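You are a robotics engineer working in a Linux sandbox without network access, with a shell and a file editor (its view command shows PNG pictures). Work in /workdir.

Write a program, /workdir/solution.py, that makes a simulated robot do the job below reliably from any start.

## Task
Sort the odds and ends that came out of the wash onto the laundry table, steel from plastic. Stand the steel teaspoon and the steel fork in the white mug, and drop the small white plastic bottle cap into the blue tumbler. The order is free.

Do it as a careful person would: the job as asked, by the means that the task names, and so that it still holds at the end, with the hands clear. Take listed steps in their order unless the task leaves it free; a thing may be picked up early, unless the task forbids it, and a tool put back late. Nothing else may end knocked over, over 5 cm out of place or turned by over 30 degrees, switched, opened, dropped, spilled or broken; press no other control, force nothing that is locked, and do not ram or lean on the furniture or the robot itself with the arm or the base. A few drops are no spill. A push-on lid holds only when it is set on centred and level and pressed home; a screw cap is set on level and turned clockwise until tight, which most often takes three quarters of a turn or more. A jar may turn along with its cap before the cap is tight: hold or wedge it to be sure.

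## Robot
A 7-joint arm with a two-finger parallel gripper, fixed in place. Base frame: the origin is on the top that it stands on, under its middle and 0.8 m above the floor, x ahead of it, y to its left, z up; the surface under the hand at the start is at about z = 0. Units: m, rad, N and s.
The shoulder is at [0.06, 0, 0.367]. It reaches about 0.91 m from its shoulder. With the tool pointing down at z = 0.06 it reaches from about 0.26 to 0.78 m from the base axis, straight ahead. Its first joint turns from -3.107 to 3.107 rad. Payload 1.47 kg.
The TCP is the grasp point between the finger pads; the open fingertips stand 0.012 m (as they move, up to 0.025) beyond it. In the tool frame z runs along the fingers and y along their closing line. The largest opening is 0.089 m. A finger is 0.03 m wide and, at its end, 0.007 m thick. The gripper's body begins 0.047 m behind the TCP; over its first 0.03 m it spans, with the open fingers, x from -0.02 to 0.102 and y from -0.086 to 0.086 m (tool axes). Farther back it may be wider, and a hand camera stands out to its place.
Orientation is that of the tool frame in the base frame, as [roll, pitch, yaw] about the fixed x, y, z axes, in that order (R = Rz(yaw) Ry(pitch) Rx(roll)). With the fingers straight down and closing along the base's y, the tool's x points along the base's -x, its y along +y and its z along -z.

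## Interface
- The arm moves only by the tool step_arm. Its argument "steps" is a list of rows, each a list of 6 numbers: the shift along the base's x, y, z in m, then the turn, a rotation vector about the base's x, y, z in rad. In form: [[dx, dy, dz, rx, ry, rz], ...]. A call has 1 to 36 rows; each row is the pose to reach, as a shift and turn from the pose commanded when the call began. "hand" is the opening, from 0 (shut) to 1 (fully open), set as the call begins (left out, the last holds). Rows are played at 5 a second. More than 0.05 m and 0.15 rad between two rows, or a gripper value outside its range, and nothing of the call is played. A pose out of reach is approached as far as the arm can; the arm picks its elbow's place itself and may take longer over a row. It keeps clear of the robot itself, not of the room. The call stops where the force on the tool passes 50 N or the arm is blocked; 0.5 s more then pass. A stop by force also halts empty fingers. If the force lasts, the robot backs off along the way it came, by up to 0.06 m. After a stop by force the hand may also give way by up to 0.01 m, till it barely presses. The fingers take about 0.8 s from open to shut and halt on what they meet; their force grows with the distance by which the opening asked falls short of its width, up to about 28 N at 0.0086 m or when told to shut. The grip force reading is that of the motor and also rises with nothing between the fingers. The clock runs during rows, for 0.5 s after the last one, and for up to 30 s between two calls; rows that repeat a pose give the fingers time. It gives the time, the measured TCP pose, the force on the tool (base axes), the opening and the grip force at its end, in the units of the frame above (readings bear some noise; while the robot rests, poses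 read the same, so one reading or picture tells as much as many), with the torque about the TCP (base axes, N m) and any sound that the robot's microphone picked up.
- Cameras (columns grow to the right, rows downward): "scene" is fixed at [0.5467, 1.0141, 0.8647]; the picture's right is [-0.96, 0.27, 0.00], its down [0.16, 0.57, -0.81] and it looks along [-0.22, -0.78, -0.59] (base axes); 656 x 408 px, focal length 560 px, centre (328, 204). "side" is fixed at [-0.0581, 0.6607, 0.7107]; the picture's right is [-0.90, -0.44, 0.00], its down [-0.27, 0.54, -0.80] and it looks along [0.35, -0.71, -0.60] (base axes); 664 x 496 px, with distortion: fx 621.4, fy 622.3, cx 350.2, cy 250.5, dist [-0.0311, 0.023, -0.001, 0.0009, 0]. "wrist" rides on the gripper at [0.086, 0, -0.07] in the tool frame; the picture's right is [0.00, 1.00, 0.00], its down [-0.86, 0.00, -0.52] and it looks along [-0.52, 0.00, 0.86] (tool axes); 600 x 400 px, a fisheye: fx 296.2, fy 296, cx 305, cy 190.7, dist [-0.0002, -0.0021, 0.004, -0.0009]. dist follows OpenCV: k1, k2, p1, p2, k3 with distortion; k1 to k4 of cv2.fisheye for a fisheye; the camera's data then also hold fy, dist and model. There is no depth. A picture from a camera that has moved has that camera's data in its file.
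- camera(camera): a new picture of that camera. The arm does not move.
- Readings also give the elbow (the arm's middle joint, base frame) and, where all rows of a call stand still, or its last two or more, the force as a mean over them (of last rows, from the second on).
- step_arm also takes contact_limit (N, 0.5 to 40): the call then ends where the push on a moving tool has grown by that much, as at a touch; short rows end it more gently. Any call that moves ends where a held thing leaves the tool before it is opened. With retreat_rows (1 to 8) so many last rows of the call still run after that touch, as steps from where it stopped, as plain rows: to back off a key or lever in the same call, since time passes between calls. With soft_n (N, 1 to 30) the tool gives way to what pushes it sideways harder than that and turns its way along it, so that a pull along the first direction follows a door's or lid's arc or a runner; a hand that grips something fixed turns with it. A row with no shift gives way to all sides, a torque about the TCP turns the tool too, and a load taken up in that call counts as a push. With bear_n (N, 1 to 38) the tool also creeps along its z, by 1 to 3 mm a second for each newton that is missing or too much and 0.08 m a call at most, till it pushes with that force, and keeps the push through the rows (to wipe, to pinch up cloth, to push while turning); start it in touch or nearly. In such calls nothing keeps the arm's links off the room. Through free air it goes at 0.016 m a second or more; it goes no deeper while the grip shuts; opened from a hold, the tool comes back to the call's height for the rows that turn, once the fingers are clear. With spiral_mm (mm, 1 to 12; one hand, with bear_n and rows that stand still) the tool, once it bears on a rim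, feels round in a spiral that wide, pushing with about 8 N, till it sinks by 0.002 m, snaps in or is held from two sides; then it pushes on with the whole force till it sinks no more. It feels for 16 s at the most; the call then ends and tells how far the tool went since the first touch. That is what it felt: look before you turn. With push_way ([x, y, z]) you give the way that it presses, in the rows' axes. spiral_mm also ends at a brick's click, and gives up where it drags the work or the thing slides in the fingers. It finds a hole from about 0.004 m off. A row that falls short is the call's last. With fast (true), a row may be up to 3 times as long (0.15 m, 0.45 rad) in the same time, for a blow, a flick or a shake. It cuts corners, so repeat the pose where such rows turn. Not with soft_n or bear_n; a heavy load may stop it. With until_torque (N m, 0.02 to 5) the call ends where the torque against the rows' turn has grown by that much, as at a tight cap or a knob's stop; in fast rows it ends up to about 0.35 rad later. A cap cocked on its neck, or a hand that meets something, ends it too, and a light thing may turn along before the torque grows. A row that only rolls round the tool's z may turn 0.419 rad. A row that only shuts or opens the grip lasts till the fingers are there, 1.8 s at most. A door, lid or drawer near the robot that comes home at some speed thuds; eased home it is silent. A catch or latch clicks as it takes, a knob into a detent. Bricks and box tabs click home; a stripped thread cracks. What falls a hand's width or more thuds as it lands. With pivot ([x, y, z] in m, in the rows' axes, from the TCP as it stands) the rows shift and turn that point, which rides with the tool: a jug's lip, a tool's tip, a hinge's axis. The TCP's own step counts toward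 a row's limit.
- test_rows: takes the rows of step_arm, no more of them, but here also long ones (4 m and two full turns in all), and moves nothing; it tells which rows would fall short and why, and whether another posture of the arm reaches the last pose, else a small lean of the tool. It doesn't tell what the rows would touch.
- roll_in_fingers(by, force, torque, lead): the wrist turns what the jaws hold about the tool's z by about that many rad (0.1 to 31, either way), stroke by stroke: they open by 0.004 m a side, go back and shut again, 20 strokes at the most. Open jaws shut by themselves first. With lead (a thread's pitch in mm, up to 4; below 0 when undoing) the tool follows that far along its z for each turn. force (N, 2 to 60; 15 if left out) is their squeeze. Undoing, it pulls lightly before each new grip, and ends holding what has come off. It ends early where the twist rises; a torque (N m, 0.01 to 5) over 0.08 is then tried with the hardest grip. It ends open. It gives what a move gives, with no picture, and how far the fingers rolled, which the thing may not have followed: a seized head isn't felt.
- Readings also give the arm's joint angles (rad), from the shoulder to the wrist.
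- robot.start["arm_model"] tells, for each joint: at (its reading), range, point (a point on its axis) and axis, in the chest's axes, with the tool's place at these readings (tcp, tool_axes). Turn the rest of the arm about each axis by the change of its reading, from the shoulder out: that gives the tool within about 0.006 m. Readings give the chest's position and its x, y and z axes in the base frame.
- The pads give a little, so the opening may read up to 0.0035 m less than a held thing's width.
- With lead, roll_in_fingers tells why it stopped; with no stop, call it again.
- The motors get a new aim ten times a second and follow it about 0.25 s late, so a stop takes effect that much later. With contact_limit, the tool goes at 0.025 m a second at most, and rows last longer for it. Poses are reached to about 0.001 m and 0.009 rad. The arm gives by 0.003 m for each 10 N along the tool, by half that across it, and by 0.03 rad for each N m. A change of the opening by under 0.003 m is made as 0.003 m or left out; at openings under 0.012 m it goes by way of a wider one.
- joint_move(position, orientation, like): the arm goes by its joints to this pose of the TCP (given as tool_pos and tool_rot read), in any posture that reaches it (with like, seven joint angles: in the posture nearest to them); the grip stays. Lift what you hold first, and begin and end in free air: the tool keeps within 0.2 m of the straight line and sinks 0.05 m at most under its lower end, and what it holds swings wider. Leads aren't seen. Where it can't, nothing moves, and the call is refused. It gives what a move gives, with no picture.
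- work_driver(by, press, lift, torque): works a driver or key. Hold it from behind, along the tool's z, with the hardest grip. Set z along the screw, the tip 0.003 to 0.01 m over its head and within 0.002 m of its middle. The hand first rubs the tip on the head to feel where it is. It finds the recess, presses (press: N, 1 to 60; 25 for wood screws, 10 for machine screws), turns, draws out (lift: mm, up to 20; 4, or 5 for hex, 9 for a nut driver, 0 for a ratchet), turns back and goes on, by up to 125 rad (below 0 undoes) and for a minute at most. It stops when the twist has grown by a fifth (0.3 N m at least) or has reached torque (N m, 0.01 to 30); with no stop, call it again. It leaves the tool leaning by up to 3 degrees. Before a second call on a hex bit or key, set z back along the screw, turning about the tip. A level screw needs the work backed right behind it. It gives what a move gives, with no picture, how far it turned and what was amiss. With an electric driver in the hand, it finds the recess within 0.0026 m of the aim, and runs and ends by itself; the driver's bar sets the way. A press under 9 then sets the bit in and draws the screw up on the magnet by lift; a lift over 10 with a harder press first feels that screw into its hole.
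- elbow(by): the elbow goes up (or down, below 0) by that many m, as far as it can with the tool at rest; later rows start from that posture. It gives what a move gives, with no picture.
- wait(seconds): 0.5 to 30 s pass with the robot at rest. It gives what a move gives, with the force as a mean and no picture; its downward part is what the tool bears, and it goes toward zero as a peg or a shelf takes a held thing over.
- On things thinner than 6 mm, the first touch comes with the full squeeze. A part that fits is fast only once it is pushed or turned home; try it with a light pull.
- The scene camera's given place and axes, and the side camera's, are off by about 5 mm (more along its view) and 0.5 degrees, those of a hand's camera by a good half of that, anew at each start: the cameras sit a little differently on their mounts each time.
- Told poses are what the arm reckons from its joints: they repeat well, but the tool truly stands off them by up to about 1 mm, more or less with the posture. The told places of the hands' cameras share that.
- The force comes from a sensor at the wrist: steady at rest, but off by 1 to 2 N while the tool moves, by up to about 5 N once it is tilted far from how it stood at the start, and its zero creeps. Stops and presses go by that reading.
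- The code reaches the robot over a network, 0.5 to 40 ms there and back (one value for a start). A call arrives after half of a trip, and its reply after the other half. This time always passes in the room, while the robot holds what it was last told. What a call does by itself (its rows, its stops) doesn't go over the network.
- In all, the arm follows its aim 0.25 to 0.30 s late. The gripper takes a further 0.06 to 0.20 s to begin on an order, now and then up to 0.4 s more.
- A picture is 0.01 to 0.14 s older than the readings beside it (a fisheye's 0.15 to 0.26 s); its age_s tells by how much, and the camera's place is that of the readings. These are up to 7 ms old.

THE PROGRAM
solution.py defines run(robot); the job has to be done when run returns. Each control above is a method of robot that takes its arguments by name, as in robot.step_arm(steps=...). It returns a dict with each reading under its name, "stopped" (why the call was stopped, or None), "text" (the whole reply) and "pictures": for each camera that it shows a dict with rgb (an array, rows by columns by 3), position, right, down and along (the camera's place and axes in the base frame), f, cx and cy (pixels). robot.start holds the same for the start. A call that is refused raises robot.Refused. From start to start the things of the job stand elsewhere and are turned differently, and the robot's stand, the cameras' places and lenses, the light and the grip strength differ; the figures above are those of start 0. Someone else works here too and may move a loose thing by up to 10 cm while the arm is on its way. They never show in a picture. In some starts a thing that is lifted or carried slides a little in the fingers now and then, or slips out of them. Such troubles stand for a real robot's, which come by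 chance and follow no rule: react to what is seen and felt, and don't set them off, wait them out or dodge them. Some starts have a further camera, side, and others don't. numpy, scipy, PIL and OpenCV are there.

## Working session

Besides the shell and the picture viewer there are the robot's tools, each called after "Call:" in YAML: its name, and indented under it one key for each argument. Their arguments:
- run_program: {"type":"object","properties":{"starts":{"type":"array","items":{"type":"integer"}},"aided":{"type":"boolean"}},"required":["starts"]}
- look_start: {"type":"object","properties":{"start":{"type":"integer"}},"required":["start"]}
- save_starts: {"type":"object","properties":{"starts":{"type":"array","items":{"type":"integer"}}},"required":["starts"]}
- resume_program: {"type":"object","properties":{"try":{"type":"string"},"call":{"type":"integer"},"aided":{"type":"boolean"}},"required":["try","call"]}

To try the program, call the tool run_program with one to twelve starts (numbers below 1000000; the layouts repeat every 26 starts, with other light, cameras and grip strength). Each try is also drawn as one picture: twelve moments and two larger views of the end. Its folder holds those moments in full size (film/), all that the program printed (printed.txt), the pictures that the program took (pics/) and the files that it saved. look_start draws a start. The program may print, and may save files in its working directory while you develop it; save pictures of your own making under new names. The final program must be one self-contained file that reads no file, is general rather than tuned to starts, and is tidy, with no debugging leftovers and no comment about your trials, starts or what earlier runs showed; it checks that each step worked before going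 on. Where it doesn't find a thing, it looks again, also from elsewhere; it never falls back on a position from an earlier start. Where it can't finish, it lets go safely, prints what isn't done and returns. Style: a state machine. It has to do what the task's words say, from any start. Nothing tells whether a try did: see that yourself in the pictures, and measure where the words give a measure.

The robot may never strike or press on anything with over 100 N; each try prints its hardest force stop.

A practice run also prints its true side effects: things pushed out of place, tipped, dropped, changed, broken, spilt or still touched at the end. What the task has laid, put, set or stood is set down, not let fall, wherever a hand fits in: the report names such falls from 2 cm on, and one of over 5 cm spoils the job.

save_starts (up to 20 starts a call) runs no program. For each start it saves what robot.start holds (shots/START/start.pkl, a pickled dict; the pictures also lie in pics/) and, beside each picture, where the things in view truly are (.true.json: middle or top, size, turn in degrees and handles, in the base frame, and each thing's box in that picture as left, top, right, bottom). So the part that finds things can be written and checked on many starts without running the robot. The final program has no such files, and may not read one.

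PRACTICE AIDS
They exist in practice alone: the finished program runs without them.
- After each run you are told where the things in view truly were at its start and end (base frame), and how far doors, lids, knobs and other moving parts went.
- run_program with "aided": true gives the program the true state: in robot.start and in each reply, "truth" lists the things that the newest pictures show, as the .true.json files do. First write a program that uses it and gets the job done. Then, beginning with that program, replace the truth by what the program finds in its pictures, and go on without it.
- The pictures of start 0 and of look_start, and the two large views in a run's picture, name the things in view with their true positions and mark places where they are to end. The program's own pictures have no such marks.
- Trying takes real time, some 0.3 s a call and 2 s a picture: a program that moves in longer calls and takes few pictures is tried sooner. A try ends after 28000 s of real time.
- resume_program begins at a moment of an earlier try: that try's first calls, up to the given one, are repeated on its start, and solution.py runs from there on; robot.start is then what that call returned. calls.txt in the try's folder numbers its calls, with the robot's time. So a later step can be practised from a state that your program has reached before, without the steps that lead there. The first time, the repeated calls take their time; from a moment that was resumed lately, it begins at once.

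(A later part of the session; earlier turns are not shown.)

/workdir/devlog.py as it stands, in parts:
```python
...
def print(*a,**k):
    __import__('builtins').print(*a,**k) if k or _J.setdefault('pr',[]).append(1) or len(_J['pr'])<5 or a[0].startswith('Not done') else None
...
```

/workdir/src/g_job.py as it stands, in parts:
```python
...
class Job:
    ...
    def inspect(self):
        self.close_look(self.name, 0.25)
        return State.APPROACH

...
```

Call:
run_program:
  starts: [0,1]
  aided: true

```text
start 0: the program ran to its end; ended at 52 s after 30 calls; force stops 0; side effects: none; picture: runs/060_start0/film.png
truly, at the start (base frame, m): teaspoon middle [0.202, 0.006, 0.002], turned 31.0 degrees; fork middle [0.26, 0.148, 0.002], turned -70.0 degrees; bottle cap middle [0.38, -0.122, 0.008], turned 15.0 degrees; plastic tumbler middle [0.295, 0.268, 0.053], turned 46.0 degrees; laundry window casement middle [0.483, -0.294, 0.692], turned to 0.0 degrees (shut 0.0, open 70.0); peg jaw middle [0.251, -0.245, 0.009], turned to -0.0 degrees (shut 0.0, open 18.0); clothes peg middle [0.244, -0.239, 0.009], turned 49.0 degrees; clothes peg middle [0.229, -0.223, 0.009], turned -131.0 degrees; peg jaw middle [0.222, -0.217, 0.009], turned to -0.0 degrees (shut 0.0, open 18.0); clothes peg middle [0.266, -0.26, 0.009], turned 42.0 degrees; peg jaw middle [0.272, -0.267, 0.009], turned to -0.0 degrees (shut 0.0, open 18.0); peg jaw middle [0.207, -0.201, 0.009], turned to -0.0 degrees (shut 0.0, open 18.0); clothes peg middle [0.2, -0.195, 0.009], turned 48.0 degrees; peg jaw middle [0.288, -0.283, 0.009], turned to -0.0 degrees (shut 0.0, open 18.0); clothes peg middle [0.295, -0.289, 0.009], turned -132.0 degrees; peg jaw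 middle [0.185, -0.179, 0.009], turned to -0.0 degrees (shut 0.0, open 18.0)
truly, at the end (base frame, m): teaspoon middle [0.202, 0.006, 0.002], turned 31.0 degrees; mug top [0.567, 0.085, 0.004], turned 3.0 degrees; fork middle [0.26, 0.148, 0.002], turned -70.0 degrees; bottle cap middle [0.38, -0.122, 0.008], turned 15.0 degrees; plastic tumbler middle [0.294, 0.268, 0.053], turned 132.0 degrees; pillowcase middle [0.56, 0.435, 0.009], its own corners [[0.544, 0.22, 0.009], [0.757, 0.428, 0.015], [0.581, 0.628, 0.009], [0.366, 0.42, 0.011]], 100% lying open; enamel mug middle [0.582, 0.085, 0.043], turned 3.0 degrees
truly, parts that move: laundry window casement turns from 0 (shut) to 70 (open) degrees: 0 at the start, 0 to 0 on the way, 0 at the end; peg jaw turns from 0 (shut) to 18 (open) degrees: -0 at the start, -0 to -0 on the way, -0 at the end; peg jaw turns from 0 (shut) to 18 (open) degrees: -0 at the start, -0 to -0 on the way, -0 at the end; peg jaw turns from 0 (shut) to 18 (open) degrees: -0 at the start, -0 to -0 on the way, -0 at the end; peg jaw turns from 0 (shut) to 18 (open) degrees: -0 at the start, -0 to -0 on the way, -0 at the end; peg jaw turns from 0 (shut) to 18 (open) degrees: -0 at the start, -0 to -0 on the way, -0 at the end; peg jaw turns from 0 (shut) to 18 (open) degrees: -0 at the start, -0 to -0 on the way, -0 at the end; peg jaw turns from 0 (shut) to 18 (open) degrees: -0 at the start, -0 to -0 on the way, -0 at the end
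turn State.GRASP State.SHIFT State.CHOOSE

start 1: the program ran to its end; ended at 42 s after 28 calls; force stops 0; side effects: none; picture: runs/060_start1/film.png
truly, at the start (base frame, m): teaspoon middle [0.388, -0.06, 0.002], turned 69.0 degrees; mug top [0.54, -0.022, 0.004], turned 68.0 degrees; fork middle [0.2, 0.122, 0.002], turned 127.0 degrees; bottle cap middle [0.21, -0.025, 0.008], turned -139.0 degrees; plastic tumbler middle [0.305, 0.137, 0.053], turned -89.0 degrees; pillowcase middle [0.524, 0.399, 0.009], its own corners [[0.508, 0.184, 0.009], [0.722, 0.393, 0.015], [0.545, 0.593, 0.009], [0.331, 0.385, 0.011]], 100% lying open
truly, at the end (base frame, m): teaspoon middle [0.388, -0.06, 0.002], turned 69.0 degrees; mug top [0.54, -0.022, 0.004], turned 68.0 degrees; fork middle [0.2, 0.122, 0.002], turned 127.0 degrees; bottle cap middle [0.21, -0.025, 0.008], turned -139.0 degrees; plastic tumbler middle [0.322, 0.102, 0.053], turned -89.0 degrees; enamel mug middle [0.545, -0.008, 0.043], turned 68.0 degrees; clothes peg middle [0.128, -0.193, 0.009], turned -132.0 degrees; peg jaw middle [0.121, -0.187, 0.009], turned to -0.0 degrees (shut 0.0, open 18.0); clothes peg middle [0.143, -0.208, 0.009], turned 48.0 degrees; peg jaw middle [0.15, -0.214, 0.009], turned to -0.0 degrees (shut 0.0, open 18.0); clothes peg middle [0.165, -0.23, 0.009], turned 48.0 degrees; peg jaw middle [0.171, -0.236, 0.009], turned to -0.0 degrees (shut 0.0, open 18.0); peg jaw middle [0.187, -0.253, 0.009], turned to -0.0 degrees (shut 0.0, open 18.0); clothes peg middle [0.194, -0.259, 0.009], turned -131.0 degrees; clothes peg middle [0.208, -0.274, 0.009], turned 49.0 degrees; peg jaw middle [0.215, -0.28, 0.009], turned to -0.0 degrees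 (shut 0.0, open 18.0)
truly, parts that move: peg jaw turns from 0 (shut) to 18 (open) degrees: -0 at the start, -0 to -0 on the way, -0 at the end; peg jaw turns from 0 (shut) to 18 (open) degrees: -0 at the start, -0 to -0 on the way, -0 at the end; peg jaw turns from 0 (shut) to 18 (open) degrees: -0 at the start, -0 to -0 on the way, -0 at the end; peg jaw turns from 0 (shut) to 18 (open) degrees: -0 at the start, -0 to -0 on the way, -0 at the end; peg jaw turns from 0 (shut) to 18 (open) degrees: -0 at the start, -0 to -0 on the way, -0 at the end
shift State.GRASP State.SHIFT State.CHOOSE
```

```bash
cd /workdir; rm -r src; cp -r old/src_055 src; cp old/solution_055.py solution.py; cat src/0_head.py; sed -n 1,110p src/c_things.py; sed -n 1,62p src/e_plans.py; cat src/dd_eyes.py; cat t56.py; grep -n "def tool_axes" -A8 src/a_arm.py
```

```text
"""Stand the teaspoon and the fork in the white mug, and drop the bottle cap into the blue tumbler."""

import warnings
from collections import Counter
from contextlib import suppress
from dataclasses import dataclass, field, replace
from enum import Enum, auto
from functools import lru_cache, partial
from itertools import islice, product

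import cv2
import numpy as np
from scipy.ndimage import distance_transform_edt
from scipy.optimize import least_squares
from scipy.sparse.csgraph import dijkstra
from scipy.spatial.transform import Rotation

warnings.filterwarnings("ignore", "Gimbal lock")        # the angles given with this warning are still right

GOALS = {"cap": "tumbler", "fork": "mug", "teaspoon": "mug"}
VESSELS = ("tumbler", "mug")

PLATE = ((-0.14, -0.125, 0.072), (0.14, 0.218, 0.1))    # the plate that the arm stands on
FOOT_RADIUS = 0.116                                     # of the disc under that plate
STAND_MARGIN = 0.008
JOINT_MARGIN = 0.1
JOINT_WEIGHT = np.array([1.5, 1.5, 1.2, 1.2, 0.8, 0.8, 0.5])
TABLE_DEPTH = 0.55
TABLE_SPAN = (-0.3, 0.85)
GRID_CELL, GRID_REACH = 0.01, 90                        # the map of the table: cell size, cells to each side
TRAVEL_HEIGHT = 0.115                                   # hand and load stay above this between places
WOOD_TINT = np.array([0.22, -0.48])                     # log colour ratios of the table top in white light
MOUNT_SPREAD = np.repeat([0.003, 0.005], 3)             # how far the hand's camera may sit off its told place and axes
TRAY_HEIGHT = 0.035
MUG_FLOOR = 0.006
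PINCH_OPENING = 0.033
CAP_OPENING = 0.054
# ---------------------------------------------------------------- the things

@dataclass(frozen=True)
class Round:
    """A mug, tumbler or cap. at: its middle over the table; lying: None, or the way from its foot to its mouth."""
    colour: str
    foot: float
    rim: float
    height: float
    at: tuple = (0.0, 0.0)
    lying: float = None
    ears: tuple = ()          # the ways in which a handle may stand out
    score: float = 0.0
    error: float = 0.0        # how far off its place may be
    sightings: tuple = ()

    @property
    def is_vessel(self):
        return self.height > 0.05

    def axis_ends(self, at, lying):
        at = np.concatenate([at, np.zeros_like(at[..., :1])], -1)
        if lying is None:
            return at, at + self.height * UP
        half = heading(lying) * self.height / 2
        return at - half + self.foot * UP, at + half + self.rim * UP

    def rings(self, at, lying, count=24):
        """Points round the foot and the rim, for many places at once."""
        foot, mouth = self.axis_ends(at, lying)
        first = heading(np.zeros(len(at)) if lying is None else lying + np.pi / 2)
        second = np.cross(unit(mouth - foot), first)
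        angle = np.linspace(0, 2 * np.pi, count, endpoint=False)[:, None]
        ring = first[:, None] * np.cos(angle) + second[:, None] * np.sin(angle)
        return np.concatenate([foot[:, None] + self.foot * ring, mouth[:, None] + self.rim * ring], 1)

    def points(self):
        return self.rings(np.array([self.at]), None if self.lying is None else np.array([self.lying]))[0]

    @property
    def middle(self):
        return self.points().mean(0)

    @property
    def grip_spot(self):
        return np.r_[self.at, 0]

    @property
    def landmark(self):
        """The point of it that a view pins down best."""
        return np.r_[self.at, 0.8 * self.height if self.lying is None else self.rim]

    def moved(self, grip_spot, angle):
        return replace(self, at=tuple(grip_spot[:2]))

    def gap(self, P, hollow=False):
        if self.lying is not None:
            return rod_gap(P, *self.axis_ends(np.array(self.at), self.lying), self.rim)
        gap = post_gap(P, self.at, self.rim, self.height, self.rim - 0.004 if hollow else None)
        if len(self.ears):
            ears = self.at + 0.057 * heading(np.array(self.ears))[:, :2]
            gap = np.minimum(gap, post_gap(P[..., None, :], ears.T, 0.014, self.height - 0.008).min(-1))
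        return gap


@dataclass(frozen=True)
class Utensil:
    """A flat fork or spoon. at: its middle; yaw: the way from its handle to its head."""
    length: float
    handle: tuple             # its length, its width at the end and at the neck
    tines: bool
    at: tuple = (0.0, 0.0)
    yaw: float = 0.0
    score: float = 0.0
    error: float = 0.0
    sightings: tuple = ()
    is_vessel = False

    def width(self, from_end):
        return np.interp(from_end, [0, self.handle[0]], self.handle[1:])

    def covers(self, along, across):
        """Whether the points, given from its middle, lie on it."""
        s, across = along + self.length / 2, np.abs(across)
        head = (s - self.handle[0]) / (self.length - self.handle[0])
        if self.tines:
            on_tine = (across - 0.002) % 0.007 < 0.003
            on_head = (head >= 0) & (head <= 1) & (across < 0.012) & ((head < 0.39) | on_tine)
        else:
            on_head = np.hypot(2 * head - 1, across / 0.0125) < 1
        return on_head | ((s > 0) & (head < 0.05) & (across < self.width(s) / 2))

    def spot(self, from_end):
        """The point on its middle line this far from the handle's end."""
        return np.r_[self.at, 0.002] + np.multiply.outer(np.asarray(from_end) - self.length / 2, heading(self.yaw))

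    @property
    def grip_spot(self):
        return self.spot(0.01)

    def turned(self, angle, from_end):
        """The same utensil, turned about this spot."""
        at = self.spot(from_end) + (self.length / 2 - from_end) * heading(self.yaw + angle)
        return replace(self, at=tuple(at[:2]), yaw=self.yaw + angle)

    def moved(self, grip_spot, angle):
        return replace(self, at=tuple((self.middle + grip_spot - self.grip_spot)[:2])).turned(angle, 0.01)

    def points(self):
        side = heading(self.yaw + np.pi / 2) * 0.012
# ---------------------------------------------------------------- ways to look, take and put
# A line is a row of tool poses that leads from free air to the work.

WRIST_CAMERA = np.array([0.086, 0.0, -0.07])     # its place in the tool's frame
WRIST_AIM = np.array([-0.37, 0.0, 0.93])         # a line of sight that passes well clear of the fingers
ACROSS = np.array([0.0, 1.0, 0.0])               # the jaws' closing line in the tool's frame
FINGER_HALF_WIDTH = 0.015
HOVER = 0.015                                    # the last stretch of a line is upright and this long


@dataclass
class Hold:
    """A thing in the hand: how it lies once the jaws have shut on it, the line that leads there, and its width."""
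    thing: object
    line: list
    width: float
    onward: list = ()         # the poses, if any, that seat or shift it, and then three up to free air
    seated: np.ndarray = field(default_factory=lambda: np.eye(4))      # how the tool turns against it in those

    @property
    def course(self):
        return [*self.line, *self.onward]

    @property
    def grasp(self):
        """The tool's pose that would put it back as it lay."""
        return self.line[-1] @ self.seated

    def in_tool(self, points):
        return apply(np.linalg.inv(self.grasp), points)

    @property
    def spine(self):
        """The thing's upper and lower end, as it is to stand, in the tool's frame; the jaws have centred it."""
        if isinstance(self.thing, Utensil):
            ends = self.thing.spot([0, self.thing.length])
        else:
            ends = np.array(self.thing.axis_ends(np.array(self.thing.at), self.thing.lying)[::-1])
        return self.in_tool(ends) * (1, 0, 1)

    @property
    def balls(self):
        top, bottom = self.spine
        if isinstance(self.thing, Utensil):
            line = np.linspace(top, bottom + 0.004 * unit(top - bottom), 12)
            head = np.vstack([line[-3:] + y * ACROSS for y in (-0.008, 0.008)])
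            return np.c_[np.vstack([line, head]), np.full(18, 0.004)]
        rings = self.in_tool(self.thing.points())
        rings[:, 1] -= rings[:, 1].mean()
        return np.c_[rings[::2], np.full(len(rings) // 2, 0.001)]

    @property
    def sag(self):
        """How far the lower end swings, in the tool's frame, if the thing gives a little in the fingers."""
        return -0.09 * np.linalg.norm(np.subtract(*self.spine)) * self.grasp[2, :3]

    @property
    def sagging_balls(self):
        top, bottom = self.spine
        return np.vstack([self.balls, np.c_[np.linspace(top, bottom + 1.6 * self.sag, 6), np.full(6, 0.006)]])

    @property
# ---------------------------------------------------------------- keeping track

@dataclass(frozen=True, eq=False)
class Sighting:
    """A line of sight of the hand's camera, in its own axes, to a point of known height."""
    position: np.ndarray
    axes: np.ndarray
    ray: np.ndarray
    height: float
    error: float


def meeting_point(sightings, offset):
    """Where the sightings agree if the camera sits off its mount by offset, and how far each misses that."""
    position, axes, ray, height, error = (np.array(x) for x in zip(*(vars(s).values() for s in sightings)))
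    origin = position + offset[:3] @ axes
    way = np.einsum("ni,nij->nj", ray + np.cross(offset[3:], ray), axes)
    P = (origin + way * ((height - origin[:, 2]) / way[:, 2])[:, None])[:, :2]
    middle = np.average(P, 0, error ** -2)
    return middle, (P - middle) / error[:, None]


class Eyes:
    """Keeps what is known of the room up to date, and learns on the way how the hand's camera sits on its mount."""

    def __init__(self, room):
        self.room = room
        self.views = []           # the newest ones from the hand
        self.tracks = {}          # the sightings of one thing at one place, under the first of them
        self.offset = np.zeros(6)
        self.phantoms = {name: [] for name in SHAPES}      # what one view showed and a closer look did not

    def prepare(self, view):
        if view.fisheye:
            view.remount(self.offset)
        return view.balance(self.room)

    def observe(self, view, ignore=()):
        """Takes in a view. Gives the names of the things that it shows."""
        things, seen, others = self.room.things, set(), self.room.in_mug
        for name in (name for name in SHAPES if name not in ignore):
            old, new = things.get(name), None
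            if view.fisheye or not (old and old.sightings):
                new = (self.find_again(view, name, others) if old
                       else find(view, self.room, name, others + self.phantoms[name]))
            if new:
                seen.add(name)
                things[name] = merged(old, self.sighted(view, new) if view.fisheye else new)
            if name in things:
                others.append(new or old)
        if view.fisheye:
            self.views = self.views[-11:] + [view]
            self.calibrate()
        self.room.add_wood(lambda P: sample(view.maps["wood"] * view.open, view.project(P)) > 0.9)
        return seen

    def find_again(self, view, name, others):
        """Looks for a thing where it was, then elsewhere. Forgets it if its place is plainly empty."""
        old = self.room.things[name]
        new = find(view, self.room, name, others, old.at, 0.015 + 2 * old.error)
        if not new and view.error_at(old.middle) < 0.006 and view.share_seen(old, others) > 0.85:
            new = find(view, self.room, name, others)
            if not new and (fit_utensil(view, self.room, old, others).score < 0.55 if isinstance(old, Utensil)
                            else self.lacks_colour(view, old)):
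                del self.room.things[name]
        elif new and old.sightings and view.share_seen(new, () if old.is_vessel else others) < 0.8:
            return None
        return new

    @staticmethod
    def lacks_colour(view, thing):
        share, seen = view.share_of(thing.colour, (thing.points() + thing.middle) / 2)
        return seen > 0.8 and share < 0.3

    def still_there(self, view, name):
        """False if the view shows that this vessel has been moved; its place is then brought up to date."""
        old, others = self.room.things[name], self.room.in_mug
        new = find(view, self.room, name, others)
        if new and view.share_seen(new) > 0.4 and np.linalg.norm(new.middle - old.middle) > 0.012 + 2 * new.error:
            round_it = old.at + 0.003 * np.array(list(product((-1, 0, 1), repeat=2)))
            if new.score > outline_score(view, old, round_it, None, old.rim / 12, view.without(others)).max() + 0.25:
                self.room.things[name] = new
                return False
        elif not new and self.lacks_colour(view, old):
            del self.room.things[name]
            return False
        return True

    @staticmethod
    def sighted(view, thing):
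        error = thing.error * (0.5 if thing.is_vessel else 0.25)
        ray = (thing.landmark - view.position) @ view.axes.T
        return replace(thing, sightings=(Sighting(*view.told, ray, thing.landmark[2], error),))

    def calibrate(self):
        """Finds the offset at which all sightings agree best, and sets the room right by it."""
        room, tracked = self.room, {name: thing for name, thing in self.room.things.items() if thing.sightings}
        self.tracks.update({thing.sightings[0]: thing.sightings for thing in tracked.values()})

        def misses(offset):
            return np.concatenate([offset / MOUNT_SPREAD] + [meeting_point(track, offset)[1].ravel()
                                                             for track in self.tracks.values()])

        self.offset = least_squares(misses, self.offset, x_scale=MOUNT_SPREAD, loss="soft_l1").x
        for view in self.views:
            view.remount(self.offset)
        for name, thing in tracked.items():
            room.things[name] = replace(thing, at=tuple(meeting_point(thing.sightings[-6:], self.offset)[0]))
        angle, distance, votes = find_wall(self.views, (room.angle, room.wall))
        if votes > 60:
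            room.set_wall(angle, distance)
        if room.tray is not None:
            room.tray = fit_tray(self.views, room)
import t16
from lib import *
job=t16.setup(3); room=job.room; room.things=layout(3); job.name='tumbler'
for at in ((0.055,0.283),(0.06,0.275),(0.055,0.295)):
  room.things['tumbler']=replace(room.things['tumbler'],lying=None,at=at)
  for tw in (-179,-130,-60,30,109,130,175):
    job.twist=np.radians(tw); o=next(job.holds(),None)
    print(at,tw,o and (round(np.degrees(o[0].twist_at(o[0].onward[-4]))),o[1][0],o[2]))
34:def tool_axes(z, y):
35-    return np.column_stack([np.cross(y, z), y, z])
36-
37-
38-# Balls that cover the links, as (link, x, y, z, radius) with all joints at zero; x, y, z from the shoulder.
39-LINK_BALLS = np.array([
40-    (1, 0, 0.075, 0, 0.055), (1, 0, 0.075, 0.05, 0.055), (1, 0, 0.06, 0.105, 0.055),
41-    (1, 0, 0, 0.11, 0.055), (1, 0, 0, 0.17, 0.052),
42-    (2, 0.005, 0, 0.23, 0.052), (2, 0.052, 0.005, 0.293, 0.055),
```

```bash
cd /workdir && cat src/b_room.py; grep -n "def find_round" -B2 -A62 src/d_vision.py; sed -n 232,345p src/e_plans.py
```

```text
# ---------------------------------------------------------------- the room, and ways through it

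def box_gap(P, low, high):
    """Signed distance of points from an axis-parallel box."""
    d = np.maximum(np.asarray(low) - P, P - np.asarray(high))
    return np.linalg.norm(np.maximum(d, 0), axis=-1) + np.minimum(d.max(-1), 0)


def post_gap(P, xy, radius, top, bore=None):
    """Signed distance of points from an upright cylinder on the table, or with a bore from a tube."""
    r = np.hypot(P[..., 0] - xy[0], P[..., 1] - xy[1])
    out, over = r - radius if bore is None else np.maximum(r - radius, bore - r), P[..., 2] - top
    return np.hypot(np.maximum(out, 0), np.maximum(over, 0)) + np.minimum(np.maximum(out, over), 0)


def rod_gap(P, a, b, radius):
    along = np.clip((P - a) @ (b - a) / ((b - a) @ (b - a)), 0, 1)
    return np.linalg.norm(P - a - along[..., None] * (b - a), axis=-1) - radius


def stand_gap(P):
    """Distance from the robot's own stand: plate, foot, column, and the pole with its head."""
    return np.minimum.reduce([
        box_gap(P, *PLATE), post_gap(P, (0, 0), 0.1, 0.1), post_gap(P, (0.06, 0), 0.064, 0.115),
        post_gap(P, (0.06, 0), 0.052, 0.42), post_gap(P, (-0.1, 0.17), 0.035, 0.9),
        np.linalg.norm(P - (-0.09, 0.17, 0.845), axis=-1) - 0.085])


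class Room:
    """What is known of the table and of the things on it. Table axes: u along the wall, v toward it."""

    def __init__(self, wall_angle, wall_distance):
        self.set_wall(wall_angle, wall_distance)
        self.tray = None
        self.things = {}
        self.standing = {}        # the utensils in the mug, from its middle
        self.wood = np.zeros((2 * GRID_REACH,) * 2, bool)     # where bare table has been seen, over the base's x and y

    def set_wall(self, angle, distance):
        self.angle, self.wall = angle, distance
        self.axes = np.array([heading(angle + np.pi / 2), heading(angle), UP])

    @property
    def in_mug(self):
        mug = self.things.get("mug")
        return [utensil.shifted(mug.grip_spot) for utensil in self.standing.values()] if mug else []

    def to_base(self, u, v, z=0.0):
        return np.stack(np.broadcast_arrays(u, v, z), -1) @ self.axes

    def on_table(self, P, margin=0.0):
        """Whether points lie over the open table top, by this margin."""
        Q = P @ self.axes.T
        ok = ((Q[..., 1] < self.wall - margin) & (Q[..., 1] > self.wall - TABLE_DEPTH + margin)
              & (Q[..., 0] > TABLE_SPAN[0]) & (Q[..., 0] < TABLE_SPAN[1])
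              & (np.hypot(P[..., 0], P[..., 1]) > FOOT_RADIUS + margin))
        if self.tray is not None:
            ok &= box_gap(Q * (1, 1, 0), *self.tray) > margin
        return ok

    def wood_gap(self, P):
        """How far points lie, seen from above, inside the open wooden part of the table."""
        cells = (P[..., :2] / GRID_CELL + GRID_REACH).round().astype(int).clip(0, 2 * GRID_REACH - 1)
        return self.wood_depth[cells[..., 0], cells[..., 1]]

    def add_wood(self, shows_wood):
        """Widens the known wooden part by the table points for which shows_wood holds."""
        P = np.stack(np.mgrid[-GRID_REACH:GRID_REACH, -GRID_REACH:GRID_REACH, :1], -1)[:, :, 0] * GRID_CELL
        self.wood |= shows_wood(P)
        for thing in self.things.values():
            self.wood |= thing.gap(P) < 0.01
        wood = cv2.morphologyEx(self.wood.astype(np.uint8), cv2.MORPH_CLOSE, np.ones((5, 5))) > 0
        wood &= self.on_table(P) & (box_gap(P + PLATE[0][2] * UP, *PLATE) > 0)
        self.wood_depth = (distance_transform_edt(wood) - distance_transform_edt(~wood)) * GRID_CELL

    def landing_gap(self, P, skip=()):
        """How far points lie, seen from above, from places where a falling thing would do harm or be lost."""
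        vessels = [self.things[name] for name in VESSELS if name in self.things and name not in skip]
        return np.minimum.reduce([self.wood_gap(P)] + [vessel.gap(P * (1, 1, 0)) for vessel in vessels])

    def furniture_gap(self, P):
        Q = P @ self.axes.T
        gaps = [self.wall - Q[..., 1], box_gap(Q, (-2, self.wall - 0.025, 0.325), (2, 2, 0.36)),
                box_gap(Q, (TABLE_SPAN[1], -0.3, -1), (2, 2, 0.2))]
        return np.minimum.reduce(gaps if self.tray is None else gaps + [box_gap(Q, *self.tray)])

    def things_gap(self, P, skip=()):
        """Distance from the loose things. One that is to be entered is named in skip with "in " before it."""
        gap = np.full(P.shape[:-1], 1.0)
        for name, thing in self.things.items():
            if name not in skip:
                gap = np.minimum(gap, thing.gap(P, hollow="in " + name in skip))
        for utensil in self.in_mug:
            gap = np.minimum(gap, utensil.handle_gap(P) - (0 if "in mug" in skip else 0.015))
        return gap

    def gap(self, P, skip=()):
        return np.minimum.reduce([self.furniture_gap(P), stand_gap(P), self.things_gap(P, skip)])


class Planner:
    """Finds postures and joint paths that keep clear of the room and of the robot itself."""

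    def __init__(self, arm, room):
        self.arm, self.room, self.random = arm, room, np.random.default_rng(0)
        self.whim = 0.0           # how much chance has a say, so that a new try differs from a failed one

    def hand_gap(self, T, opening, load=None, skip=(), berth=0.0):
        """Room to spare round the hand at the tool poses T. load: the balls of what it holds, given this berth."""
        balls = hand_balls(opening)
        P, radius, body = apply(T, balls[:, :3]), balls[:, 3], balls[:, 3] > 0.01
        gap = np.minimum.reduce([
            self.room.furniture_gap(P) - np.where(body, 0.010, 0.004), stand_gap(P) - STAND_MARGIN,
            self.room.things_gap(P, skip) - np.where(body, 0.008, 0.003), P[..., 2] - np.where(body, 0.006, -0.03)])
        gap = (gap - radius).min(-1)
        if load is not None:
            gap = np.minimum(gap, (self.room.gap(apply(T, load[:, :3]), skip) - load[:, 3] - berth).min(-1))
        return gap

    def link_gap(self, F, opening):
        """Room to spare round the arm's links, and between them and the hand."""
        P, radius, link = self.arm.link_balls(F), LINK_BALLS[:, 4], LINK_BALLS[:, 0]
        room = np.minimum.reduce([self.room.furniture_gap(P), self.room.things_gap(P), P[..., 2]])
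        room -= np.where(link >= 5, 0.015, 0.035)
        room[:, link >= 2] = np.minimum(room[:, link >= 2], stand_gap(P[:, link >= 2]) - STAND_MARGIN)
        hand = hand_balls(opening)
        hand = hand[hand[:, 3] > 0.0075]
        far = np.concatenate([P[:, link >= 4], apply(F[:, 6] @ self.arm.tool, hand[:, :3])], 1)
        far_radius = np.r_[radius[link >= 4], hand[:, 3]]
        near = link <= 2
        between = np.linalg.norm(far[:, :, None] - P[:, None, near], axis=-1) - far_radius[:, None] - radius[near]
        wrist = (link == 3) | (link == 4)
        folded = (np.linalg.norm(far[:, -len(hand):, None] - P[:, None, wrist], axis=-1)
                  - hand[:, 3, None] - radius[wrist])
        return np.minimum.reduce([(room - radius).min(1), between.min((1, 2)) - 0.005, folded.min((1, 2)) - 0.005])

    def travel_gaps(self, q, opening, load, landing):
        """Each kind of room to spare that a posture on the way must have: (postures, kinds)."""
        F = self.arm.frames(q)
        T = F[:, 6] @ self.arm.tool
        gaps = [self.link_gap(F, opening), self.hand_gap(T, opening, load, berth=0.012),
                lowest(T, opening, load) - TRAVEL_HEIGHT,
                (self.arm.link_balls(F)[..., 2] - LINK_BALLS[:, 4]).min(1) - TRAVEL_HEIGHT]
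        if load is not None:
            middle = apply(T, load[:, :3]).mean(1)
            gaps += [0.32 - middle[:, 2], middle @ self.room.axes[1] - self.room.wall + TABLE_DEPTH - 0.05]
            if landing:
                gaps += [0.3 * (0.23 - middle[:, 2]), 0.3 * (landing(middle) - 0.06)]
        return np.stack(gaps, 1)

    def seeds(self, goals):
        """A random posture with the elbow up, turned toward each goal."""
        n, wrist = len(goals), goals[:, :3, 3] - 0.25 * goals[:, :3, 2] - self.arm.shoulder
        spread = self.random.uniform(-1, 1, (n, 7))
        q = np.array([0, 0.2, 0, 2.3, 0, 0.7, 0]) + spread * (0.7, 0.6, 0.9, 0.5, 2.8, 1.0, 0)
        q[:, 4] *= self.random.choice([0.3, 1.0], n)
        q[:, 0] += np.arctan2(wrist[:, 1], wrist[:, 0]) - 0.7 * q[:, 2]
        R = np.swapaxes(self.arm.tool_pose(q)[:, :3, :3], 1, 2) @ goals[:, :3, :3]
        q[:, 6] = np.arctan2(R[:, 1, 0] - R[:, 0, 1], R[:, 0, 0] + R[:, 1, 1])
        return q

    def options(self, lines, costs, near, opening, load=None, skip=(), batch=60):
        """Ways to run one of these lines, each a row of tool poses from free air to the work; cheap ones first.

        Yields the index of the line, the postures along it and its cost."""
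        if not len(lines):
            return
        lines = np.asarray(lines)
        spare = self.hand_gap(lines, opening, load, skip).min(1)
        costs = 60 * np.maximum(0, 0.012 - spare) + costs + self.whim * self.random.random(len(lines))
        clear = [i for i in np.argsort(costs) if spare[i] > 0]
        for first in range(0, min(len(clear), 8 * batch), batch):
            tries = np.clip(16 * batch // len(clear), 16, 160)
            index = np.repeat(clear[first:first + batch], tries)
            seeds = self.seeds(lines[index, -1])
            seeds[::tries] = near
            path, ok, spare = self.follow(lines[index], seeds, opening)
            index, path, spare = index[ok], path[ok], spare[ok]
            slack = np.minimum(path - self.arm.low, self.arm.high - path).min((1, 2), initial=1)
            cost = (costs[index] + 25 * np.maximum(0, 0.03 - spare) + 2 * np.maximum(0, 0.25 - slack)
                    + (0.12 if load is None else 0.25) * np.linalg.norm(path[:, 0] - near, axis=1)
                    + 0.4 * np.abs(path[:, 0] - path[:, -1]).max(1) + np.abs(path[:, -1, [2, 4]]) @ (0.15, 0.08))
            order = np.argsort(cost)
            for i in order[np.sort(np.unique(index[order], return_index=True)[1])]:
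                yield index[i], path[i], cost[i]

    def follow(self, lines, seeds, opening):
        """The postures along each line, solved from its end backward; which lines work; their links' spare room."""
        path = np.repeat(seeds[:, None], lines.shape[1] + 1, 1)
        ok, spare = np.ones(len(lines), bool), np.ones(len(lines))
        for step in reversed(range(lines.shape[1])):
            if ok.any():
                last = step == lines.shape[1] - 1
                q, fits = self.arm.solve(lines[ok, step], path[ok, step + 1], 40 if last else 8)
                path[ok, step] = q
                spare[ok] = np.minimum(spare[ok], self.link_gap(self.arm.frames(q), opening))
                ok[ok] = fits & (spare[ok] > 0) & (last | (np.abs(q - path[ok, step + 1]).max(1) < 0.45))
        return path[:, :-1], ok, spare

    def route(self, a, b, opening, load=None, landing=None, rounds=60):
        """Postures that lead from a to b, over the loose things, or None. Two trees grow toward each other.

        With landing, a measure like Room.landing_gap, the load keeps low and over the open table."""
        ends = np.array([a, b])
        tight = self.travel_gaps(ends, opening, load, landing)
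        widening = np.r_[0.1, np.full(tight.shape[1] - 1, 0.03)]

        def advance(start, goal):
            """The share of each straight joint path that is free."""
            count = (np.abs(goal - start).max(1) / 0.04).astype(int) + 1
            which = np.repeat(np.arange(len(count)), count)
            share = np.concatenate([np.arange(1, n + 1) / n for n in count])
            q = start[which] + share[:, None] * (goal - start)[which]
            # An end that lies in a tight place may be left, with more room step by step.
            need = (tight + widening * np.linalg.norm(q[:, None] - ends, axis=-1, keepdims=True)).min(1)
            blocked = (self.travel_gaps(q, opening, load, landing) < np.minimum(0, need) - 0.002).any(1)
            free = np.ones(len(count))
            np.minimum.at(free, which[blocked], share[blocked] - 1 / count[which[blocked]])
            return free

        def nearest(tree, q):
            return np.linalg.norm((q[:, None] - [branch[-1] for branch in tree]) * JOINT_WEIGHT, axis=-1).argmin(1)

        def shorten(path):
            """The cheapest chain of free straight pieces through points of the path."""
            q = np.vstack([np.linspace(p, n, 3, endpoint=False) for p, n in zip(path, path[1:])] + [path[-1]])
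            i, j = np.triu_indices(len(q), 1)
            length = np.zeros((len(q), len(q)))
            length[i, j] = ((np.linalg.norm((q[i] - q[j]) * JOINT_WEIGHT, axis=1) + 0.3)
                            * ((j == i + 1) | (advance(q[i], q[j]) == 1)))
            before, chain = dijkstra(length, indices=0, return_predecessors=True)[1], [len(q) - 1]
            while before[chain[0]] > 0:
                chain.insert(0, before[chain[0]])
            return q[chain]

        if advance(ends[:1], ends[1:])[0] == 1:
            return ends[1:]
        trees = [[[a]], [[b]]]
        for attempt in range(rounds):
            own, other = trees[attempt % 2], trees[1 - attempt % 2]
            aim = a + self.random.uniform(0, 1, (16, 1)) * (b - a)
            aim += self.random.normal(0, 0.3 + 0.02 * attempt, (16, 7))
            roots = [own[i] for i in nearest(own, aim)]
            start = np.array([root[-1] for root in roots])
            aim = np.clip(start + unit(aim - start) * 0.8, self.arm.low, self.arm.high)
            new = [root + [p + 0.8 * share * (n - p)]
                   for root, p, n, share in zip(roots, start, aim, advance(start, aim)) if share > 0.15]
            if not new:
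                continue
            own += new
            tips = np.array([branch[-1] for branch in new])
            partners = [other[i] for i in nearest(other, tips)]
            shares = advance(tips, np.array([branch[-1] for branch in partners]))
            paths = [np.array(mine + theirs[::-1]) for mine, theirs, share in zip(new, partners, shares) if share == 1]
            if paths:
                path = min(paths, key=lambda p: np.linalg.norm(np.diff(p, axis=0) * JOINT_WEIGHT, axis=1).sum())
                return shorten(path[::-1] if attempt % 2 else path)
        return None
220-
221-
222:def find_round(view, room, shape, others=(), near=None, radius=0.15, may_lie=False):
223-    """The best fit of a mug, tumbler or cap in this view, or None."""
224-    step = shape.rim / 4
225-    mask = view.without(others)
226-    places = search_places(room, near, radius, step)
227-    found = []
228-    for lying in (False, True)[:1 + may_lie]:
229-        middles = np.c_[places, np.full(len(places), shape.rim if lying else 0.9 * shape.height)]
230-        probes = middles[:, None] + 0.75 * shape.rim * heading(np.arange(8) * np.pi / 4)
231-        trials = places[sample(view.maps[shape.colour] * mask, view.project(probes)).mean(1) > 0.4]
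232-        trials = np.c_[trials, np.ones(len(trials))]
233-        if lying:
234-            trials = np.array([(*p, yaw) for p in trials[::2] for yaw in np.arange(12) * np.pi / 6])
235-        if not len(trials):
236-            continue
237-
238-        def score(x, blur):
239-            return outline_score(view, shape, x[:, :2], x[:, 3] if lying else None, blur, mask, x[:, 2].clip(0, 2.5))
240-
241-        scores = np.concatenate([score(trials[i:i + 2000], step) for i in range(0, len(trials), 2000)])
242-        size = trials.shape[1]
243-        for _ in range(4 if lying else 2):
244-            start = trials[scores.argmax()]
245-            if scores.max() > 0.15:
246-                x = climb(score, start, np.outer((0.5, 0.2, 0.07, 0.03), (step, step, 3, 0.3)[:size]))[0]
247-                found.append(replace(shape, at=tuple(x[:2]), lying=x[3] if lying else None,
248-                                     score=float(score(x[None], shape.rim / 12)[0]) - 0.12 * lying))
249-            scores[np.linalg.norm((trials - start) * (1, 1, 0, 0.03)[:size], axis=1) < shape.rim] = -1
250-    return max(found, key=lambda thing: thing.score, default=None)
251-
252-
253-def find_ears(views, mug):
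254-    """The ways in which the mug's handle may stand out: all that no view shows to be bare."""
255-    ways = np.linspace(0, 2 * np.pi, 24, endpoint=False)
256-    out, z, aside = (x.ravel() for x in np.meshgrid((0.058, 0.064), np.linspace(0.03, 0.068, 6), (-0.1, 0, 0.1)))
257-    P = np.r_[mug.at, 0] + heading(ways[:, None] + aside) * out[:, None] + z[:, None] * UP
258-    bare = np.zeros(len(ways), bool)
259-    for view in views:
260-        uv = view.project(P)
261-        seen = sample(view.without([mug]), uv) > 0.9
262-        white = (sample(view.maps["white"], uv) * seen).sum(1) / np.maximum(seen.sum(1), 1)
263-        bare |= (seen.mean(1) > 0.6) & (white < 0.08)
264-    return tuple(ways[~bare])
265-
266-
267-def bare_ground(rgb, valid, wood, cell):
268-    """A map of the table with all narrow things taken away. Cloth keeps its stripes, which run toward the wall."""
269-    def block(length, width):
270-        return np.ones((int(length / cell) | 1, int(width / cell) | 1))
271-
272-    cloth = cv2.morphologyEx(valid * (wood < 0.5), cv2.MORPH_CLOSE, block(0.014, 0.014)) * valid
273-    cloth *= cv2.dilate(cv2.morphologyEx(cloth, cv2.MORPH_OPEN, block(0.04, 0.04)), block(0.3, 0))
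274-    plain, ground = valid - cloth, rgb
275-    if plain.any():
276-        nearest = distance_transform_edt(plain == 0, return_distances=False, return_indices=True)
277-        wide = cv2.blur(rgb * plain[..., None], (41, 41)) / (cv2.blur(plain, (41, 41))[..., None] + 1e-6)
278-        ground = np.where(plain[..., None] > 0, rgb, wide[tuple(nearest)])
279-    ground = cv2.medianBlur(ground.clip(0, 255).astype(np.uint8), int(0.05 / cell) | 1)
280-    rows, columns = np.nonzero(cloth)
281-    along = np.arange(-5, 6)[:, None] * int(0.016 / cell) + rows
282-    there = (along >= 0) & (along < len(rgb)) & (valid[along % len(rgb), columns] > 0)
283-    samples = np.sort(np.where(there[..., None], rgb[along % len(rgb), columns], np.inf), 0)
284-    ground[rows, columns] = samples[there.sum(0) // 2, np.arange(len(rows))]
            T = pose(spot - R @ np.r_[edge, finger_reach(0.0)], R)
            if stand_gap(apply(T, BODY_BALLS[:, :3])).min() > 0.02:
                for i in best:
                    line = approach(T, 0.0, -R[:, 2]) + [shifted(T, shifts[i] / 2)]
                    line += approach(shifted(T, shifts[i]), 0.0, UP - 0.3 * R[:, 2])[::-1]
                    yield line, 0.01 * degrees - 20 * gains[i]


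def into_mug(hold, room):
    """Lines, with their costs, that lower the held utensil into the mug, leaning as it will rest there.

    They keep off the mug's side and off what stands in it, and leave the handles apart. The tip enters on the wrist's
    side, since a utensil that gives in the fingers swings away from there."""
    mug, load, shank = room.things["mug"], hold.balls, hold.shank
    floor, depth = np.r_[mug.at, MUG_FLOOR], mug.height - MUG_FLOOR
    ring = heading(np.arange(12) * np.pi / 6)
    spots = np.vstack([np.zeros(3), 0.011 * ring[::2], 0.021 * ring])
    shares = np.linspace(0, 1, 9)
    harm = np.interp(shares * depth, (0.01, 0.035), (0.1, 1))      # a touch close over the floor does little
    for way, degrees in product(np.radians(np.arange(0, 360, 15)), (28, 20, 10)):
        lean, ahead = np.radians(degrees), heading(way)
        T = hold.pose_for(floor, way, lean)
        ways_up = depth * (UP + np.outer((0, 0.5), ahead) * np.tan(lean))
        steps = spots[:, None, None] + ways_up[:, None] * shares[:, None]
        P = apply(T, shank) + steps[:, :, :, None, None]
        gaps = [post_gap(P, mug.at, mug.rim, mug.height, mug.rim - 0.004)]
        gaps += [other.gap(P) for other in room.in_mug]
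        risks = [np.interp(gap.min(-1), (-0.002, 0.003, 0.01), (3, 1, 0)) * harm[:, None] for gap in gaps]
        costs = sum(risk.max(2) @ (1, 0.3) for risk in risks)
        costs += 15 * np.linalg.norm(steps[:, :, -1] * (1, 1, 0) + 0.021 * ahead, axis=-1)
        costs += sum(0.6 * (unit((other.top - other.foot)[:2]) @ ahead[:2] > 0.93) for other in room.in_mug)
        spot, up = np.unravel_index(costs.argmin(), costs.shape)
        T, up = shifted(T, spots[spot]), ways_up[up]
        above = approach(shifted(T, up), hold.width, UP, load)[0]
        yield [above] + [shifted(T, up * share) for share in (1, 0.6, 0.2, 0)], costs.min() + 0.015 * (28 - degrees)


def over_tumbler(hold, room):
    """Lines that bring the held cap down to the tumbler's mouth."""
    tumbler, middle, load = room.things["tumbler"], hold.spine.mean(0), hold.balls
    for way, degrees in product(np.radians(np.arange(0, 360, 20)), (0, 15, 30, 45, -15)):
        R = pinch_pose((0, 0), way, np.radians(degrees), False, hold.width)[:3, :3]
        T = pose(np.r_[tumbler.at, 0] - R @ middle, R)
        T = shifted(T, UP * (tumbler.height + 0.005 - lowest(T, CAP_OPENING, load)))
        yield approach(T, hold.width, UP, load)[::5], 0.012 * abs(degrees)


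def upright_on_table(room, name, hold):
    """Lines that set the held tumbler on its foot, close to where its lower half lay."""
    load, tumbler = hold.balls, hold.thing
    middle = np.r_[tumbler.at - heading(tumbler.lying)[:2] * tumbler.height / 4, 0]
    ring = heading(tumbler.lying + np.arange(6) * np.pi / 3)
    for shift in np.vstack([np.zeros(3), 0.01 * ring, 0.03 * ring]):
        if room.on_table(middle + shift, tumbler.rim):
            for way in np.radians(np.arange(0, 360, 20)):
                yield approach(hold.pose_for(middle + shift, way), hold.width, UP, load), 70 * np.linalg.norm(shift)


def free_places(room, name, old):
    """The thing as it could lie on bare table, where the hand has room to take it again; each with its cost."""
    places, turns = [], np.radians(np.arange(-120, 121, 30)) if isinstance(old, Utensil) else (0.0,)
    for at, angle in product(search_places(room, old.at, 0.3, 0.03), turns):
        new = old.moved(np.r_[at, 0.002], angle)
        points = new.points()
        border = room.wood_gap(points).min()
        if border > 0.025 and room.gap(np.vstack([points, points + 0.08 * UP]), (name,)).min() > 0.02:
            space = room.gap(new.grip_spot + np.outer((0.08, 0.12, 0.33), UP), (name,)).min()
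            places.append((new, 30 * max(0, 0.13 - space) + 20 * max(0, 0.26 - np.linalg.norm(at - (0.06, 0)))
                           + 10 * max(0, 0.08 - border) + 3 * np.linalg.norm(new.middle - old.middle)
                           + 0.2 * abs(angle)))
    return sorted(places, key=lambda place: place[1])[:300]


def onto_free_place(room, name, hold):
    """Lines that lay the held thing on such a place."""
    load = hold.balls
    for new, cost in free_places(room, name, hold.thing):
        yield approach(hold.laid_as(new), hold.width, UP, load), cost


def viewpoints(room, points, distance, slants, load=None, skip=(), unlike=None):
    """Tool poses, as lines of one, from which the hand's camera has these points in plain sight.

    unlike: a view whose way up they should not share."""
    target = points.mean(0)
    for slant, way in product(np.radians(slants), np.radians(np.arange(0, 360, 30))):
        sight = -UP * np.cos(slant) - heading(way) * np.sin(slant)
        eye = target - distance * sight
        rays = points + (eye - points) * np.linspace(0.12, 0.9, 14)[:, None, None]
        hidden = (room.gap(rays, ("in mug", *skip)).min(0) < 0.004).mean()
        if (slant == 0 and way != 0) or hidden > 0.5:
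            continue
        for roll, aside in product(np.radians(np.arange(0, 360, 30)), (0,) if load is None else (-0.4, 0.4)):
            aim = unit(WRIST_AIM + aside * ACROSS)
            R = (tool_axes(sight, unit(np.cross(sight, heading(roll))))
                 @ tool_axes(aim, unit(np.cross(aim, (1, 0, 0)))).T)
            T = pose(eye - R @ WRIST_CAMERA, R)
            if lowest(T, PINCH_OPENING, load) > TRAVEL_HEIGHT:
                yield [T], (1.5 * slant + 0.4 * (1 + R[2, 2]) + 4 * hidden
                            + 10 * max(0, 0.2 - np.linalg.norm(T[:2, 3] - (0.06, 0)))
                            + (0 if unlike is None else 1 + R[:, 1] @ unlike.axes[0]))
```

```bash
cd /workdir && python - <<'EOF'
from ed import F
import inspect, ed
print(inspect.getsource(ed))
EOF
cat t16.py | head -40
```

```text
class F:
    def __init__(s,p): s.p='/workdir/src/'+p; s.t=open(s.p).read()
    def sub(s,a,b):
        assert s.t.count(a)==1,(s.t.count(a),a); s.t=s.t.replace(a,b); s.w(); return s
    def cut(s,a,b,new):
        assert s.t.count(a)==1,(s.t.count(a),a)
        i=s.t.index(a); j=s.t.index(b,i+1) if b else len(s.t); s.t=s.t[:i]+new+s.t[j:]; s.w(); return s
    def w(s): open(s.p,'w').write(s.t)

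from lib import *
import time,sys
from multiprocessing import Pool
def setup(l):
    st,_=load(l); arm=Arm(st); b=rballs(arm,st['joint angles'],0.089)
    V={n:View(p,b) for n,p in st['pictures'].items()}; room=Room(*find_wall(V.values())[:2])
    for v in V.values(): v.balance(room)
    room.tray=np.array([(-0.35,room.wall-0.252,-1),(0.012,room.wall,0.039)]); room.things=layout(l)
    if 'mug' not in room.things: room.things['mug']=find_round(V['side'],room,SHAPES['mug'])
    room.things['tumbler']=replace(room.things['tumbler'],lying=None); room.things.pop('cap',0)
    room.add_wood(lambda P:(P@room.axes[0])<0.43)
    job=Job.__new__(Job); job.room=room; job.planner=Planner(arm,room); job.holding=False; job.tries=Counter(); job.shifts=Counter(); job.misses=[]
    job.body=type('B',(),dict(q=np.array([room.angle+0.9,0,0,2.3,0,0.8,0])))
    return job
def hd(h):
    T=h.line[-1]; a=heading(h.thing.yaw); return f'{np.degrees(np.arcsin(T[:3,2]@a)):.0f}{"B" if T[:3,0]@a>0 else "A"}'+('s' if len(h.onward) else '')
def one(a):
    l,order=a; job=setup(l); room=job.room; out=f'{l:2d} {order[0][0]}:'; t0=time.time()
    for name in order:
        job.name=name
        for k in range(6):
            job.tries[name]+=1
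            o=next(job.holds(),None)
            if o is None: out+=f' {name[0]} NONE'; break
            h,p,sh=o; th=room.things.pop(name)
            if sh and len(h.onward):
                new=h.set_down_at(h.onward[-4]); room.things[name]=new; job.shifts[name]+=1
                out+=f' skim({hd(h)[:-1]} {np.linalg.norm(new.middle-th.middle)*100:.0f}cm {np.degrees((new.yaw-th.yaw+np.pi)%(2*np.pi)-np.pi):.0f})'; continue
            if sh:
                o=next(job.options(onto_free_place(room,name,h),job.opening,h.balls,(),p[0]),None)
                if o is None: out+=' NOPLACE'; break
                room.things[name]=h.set_down_at(o[0][-1]); out+=' shift'; continue
            L,p2,c=next(job.options(into_mug(h,room),job.opening,h.balls,('in mug',),p[-1]))
            top,bot=apply(L[-1],h.spine); d=unit(top-bot); ah=unit(d*(1,1,0)); mug=room.things['mug']
            S=np.linspace(0,1,17); P=np.array([apply(shifted(L[-1],(L[1]-L[-1])[:3,3]*s),h.shank) for s in S])
            cl=[o.gap(P).min(-1) for o in room.in_mug]
            cl=[f'{g[4:,0].min()*1000:.0f} touch at {(S*79)[g[:,0]<0.002].max(initial=0):.0f}/{(S*79)[g[:,1]<0.002].max(initial=0):.0f}' for g in cl]
            ent=(apply(L[1],h.spine)[1][:2]-mug.at)@ah[:2]
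            out+=f' | {name[0]} {hd(h):4s} way {np.degrees(np.arctan2(d[1],d[0])-room.angle+np.pi)%360-180:4.0f} lean {np.degrees(np.arccos(d[2])):.0f} c={c:.1f} dq={np.linalg.norm(p2[0]-p[-1]):.1f}'
            off=bot[:2]-mug.at; side=off-(off@ah[:2])*ah[:2]; foot=np.r_[mug.at+side-ah[:2]*0.024,MUG_FLOOR]
```

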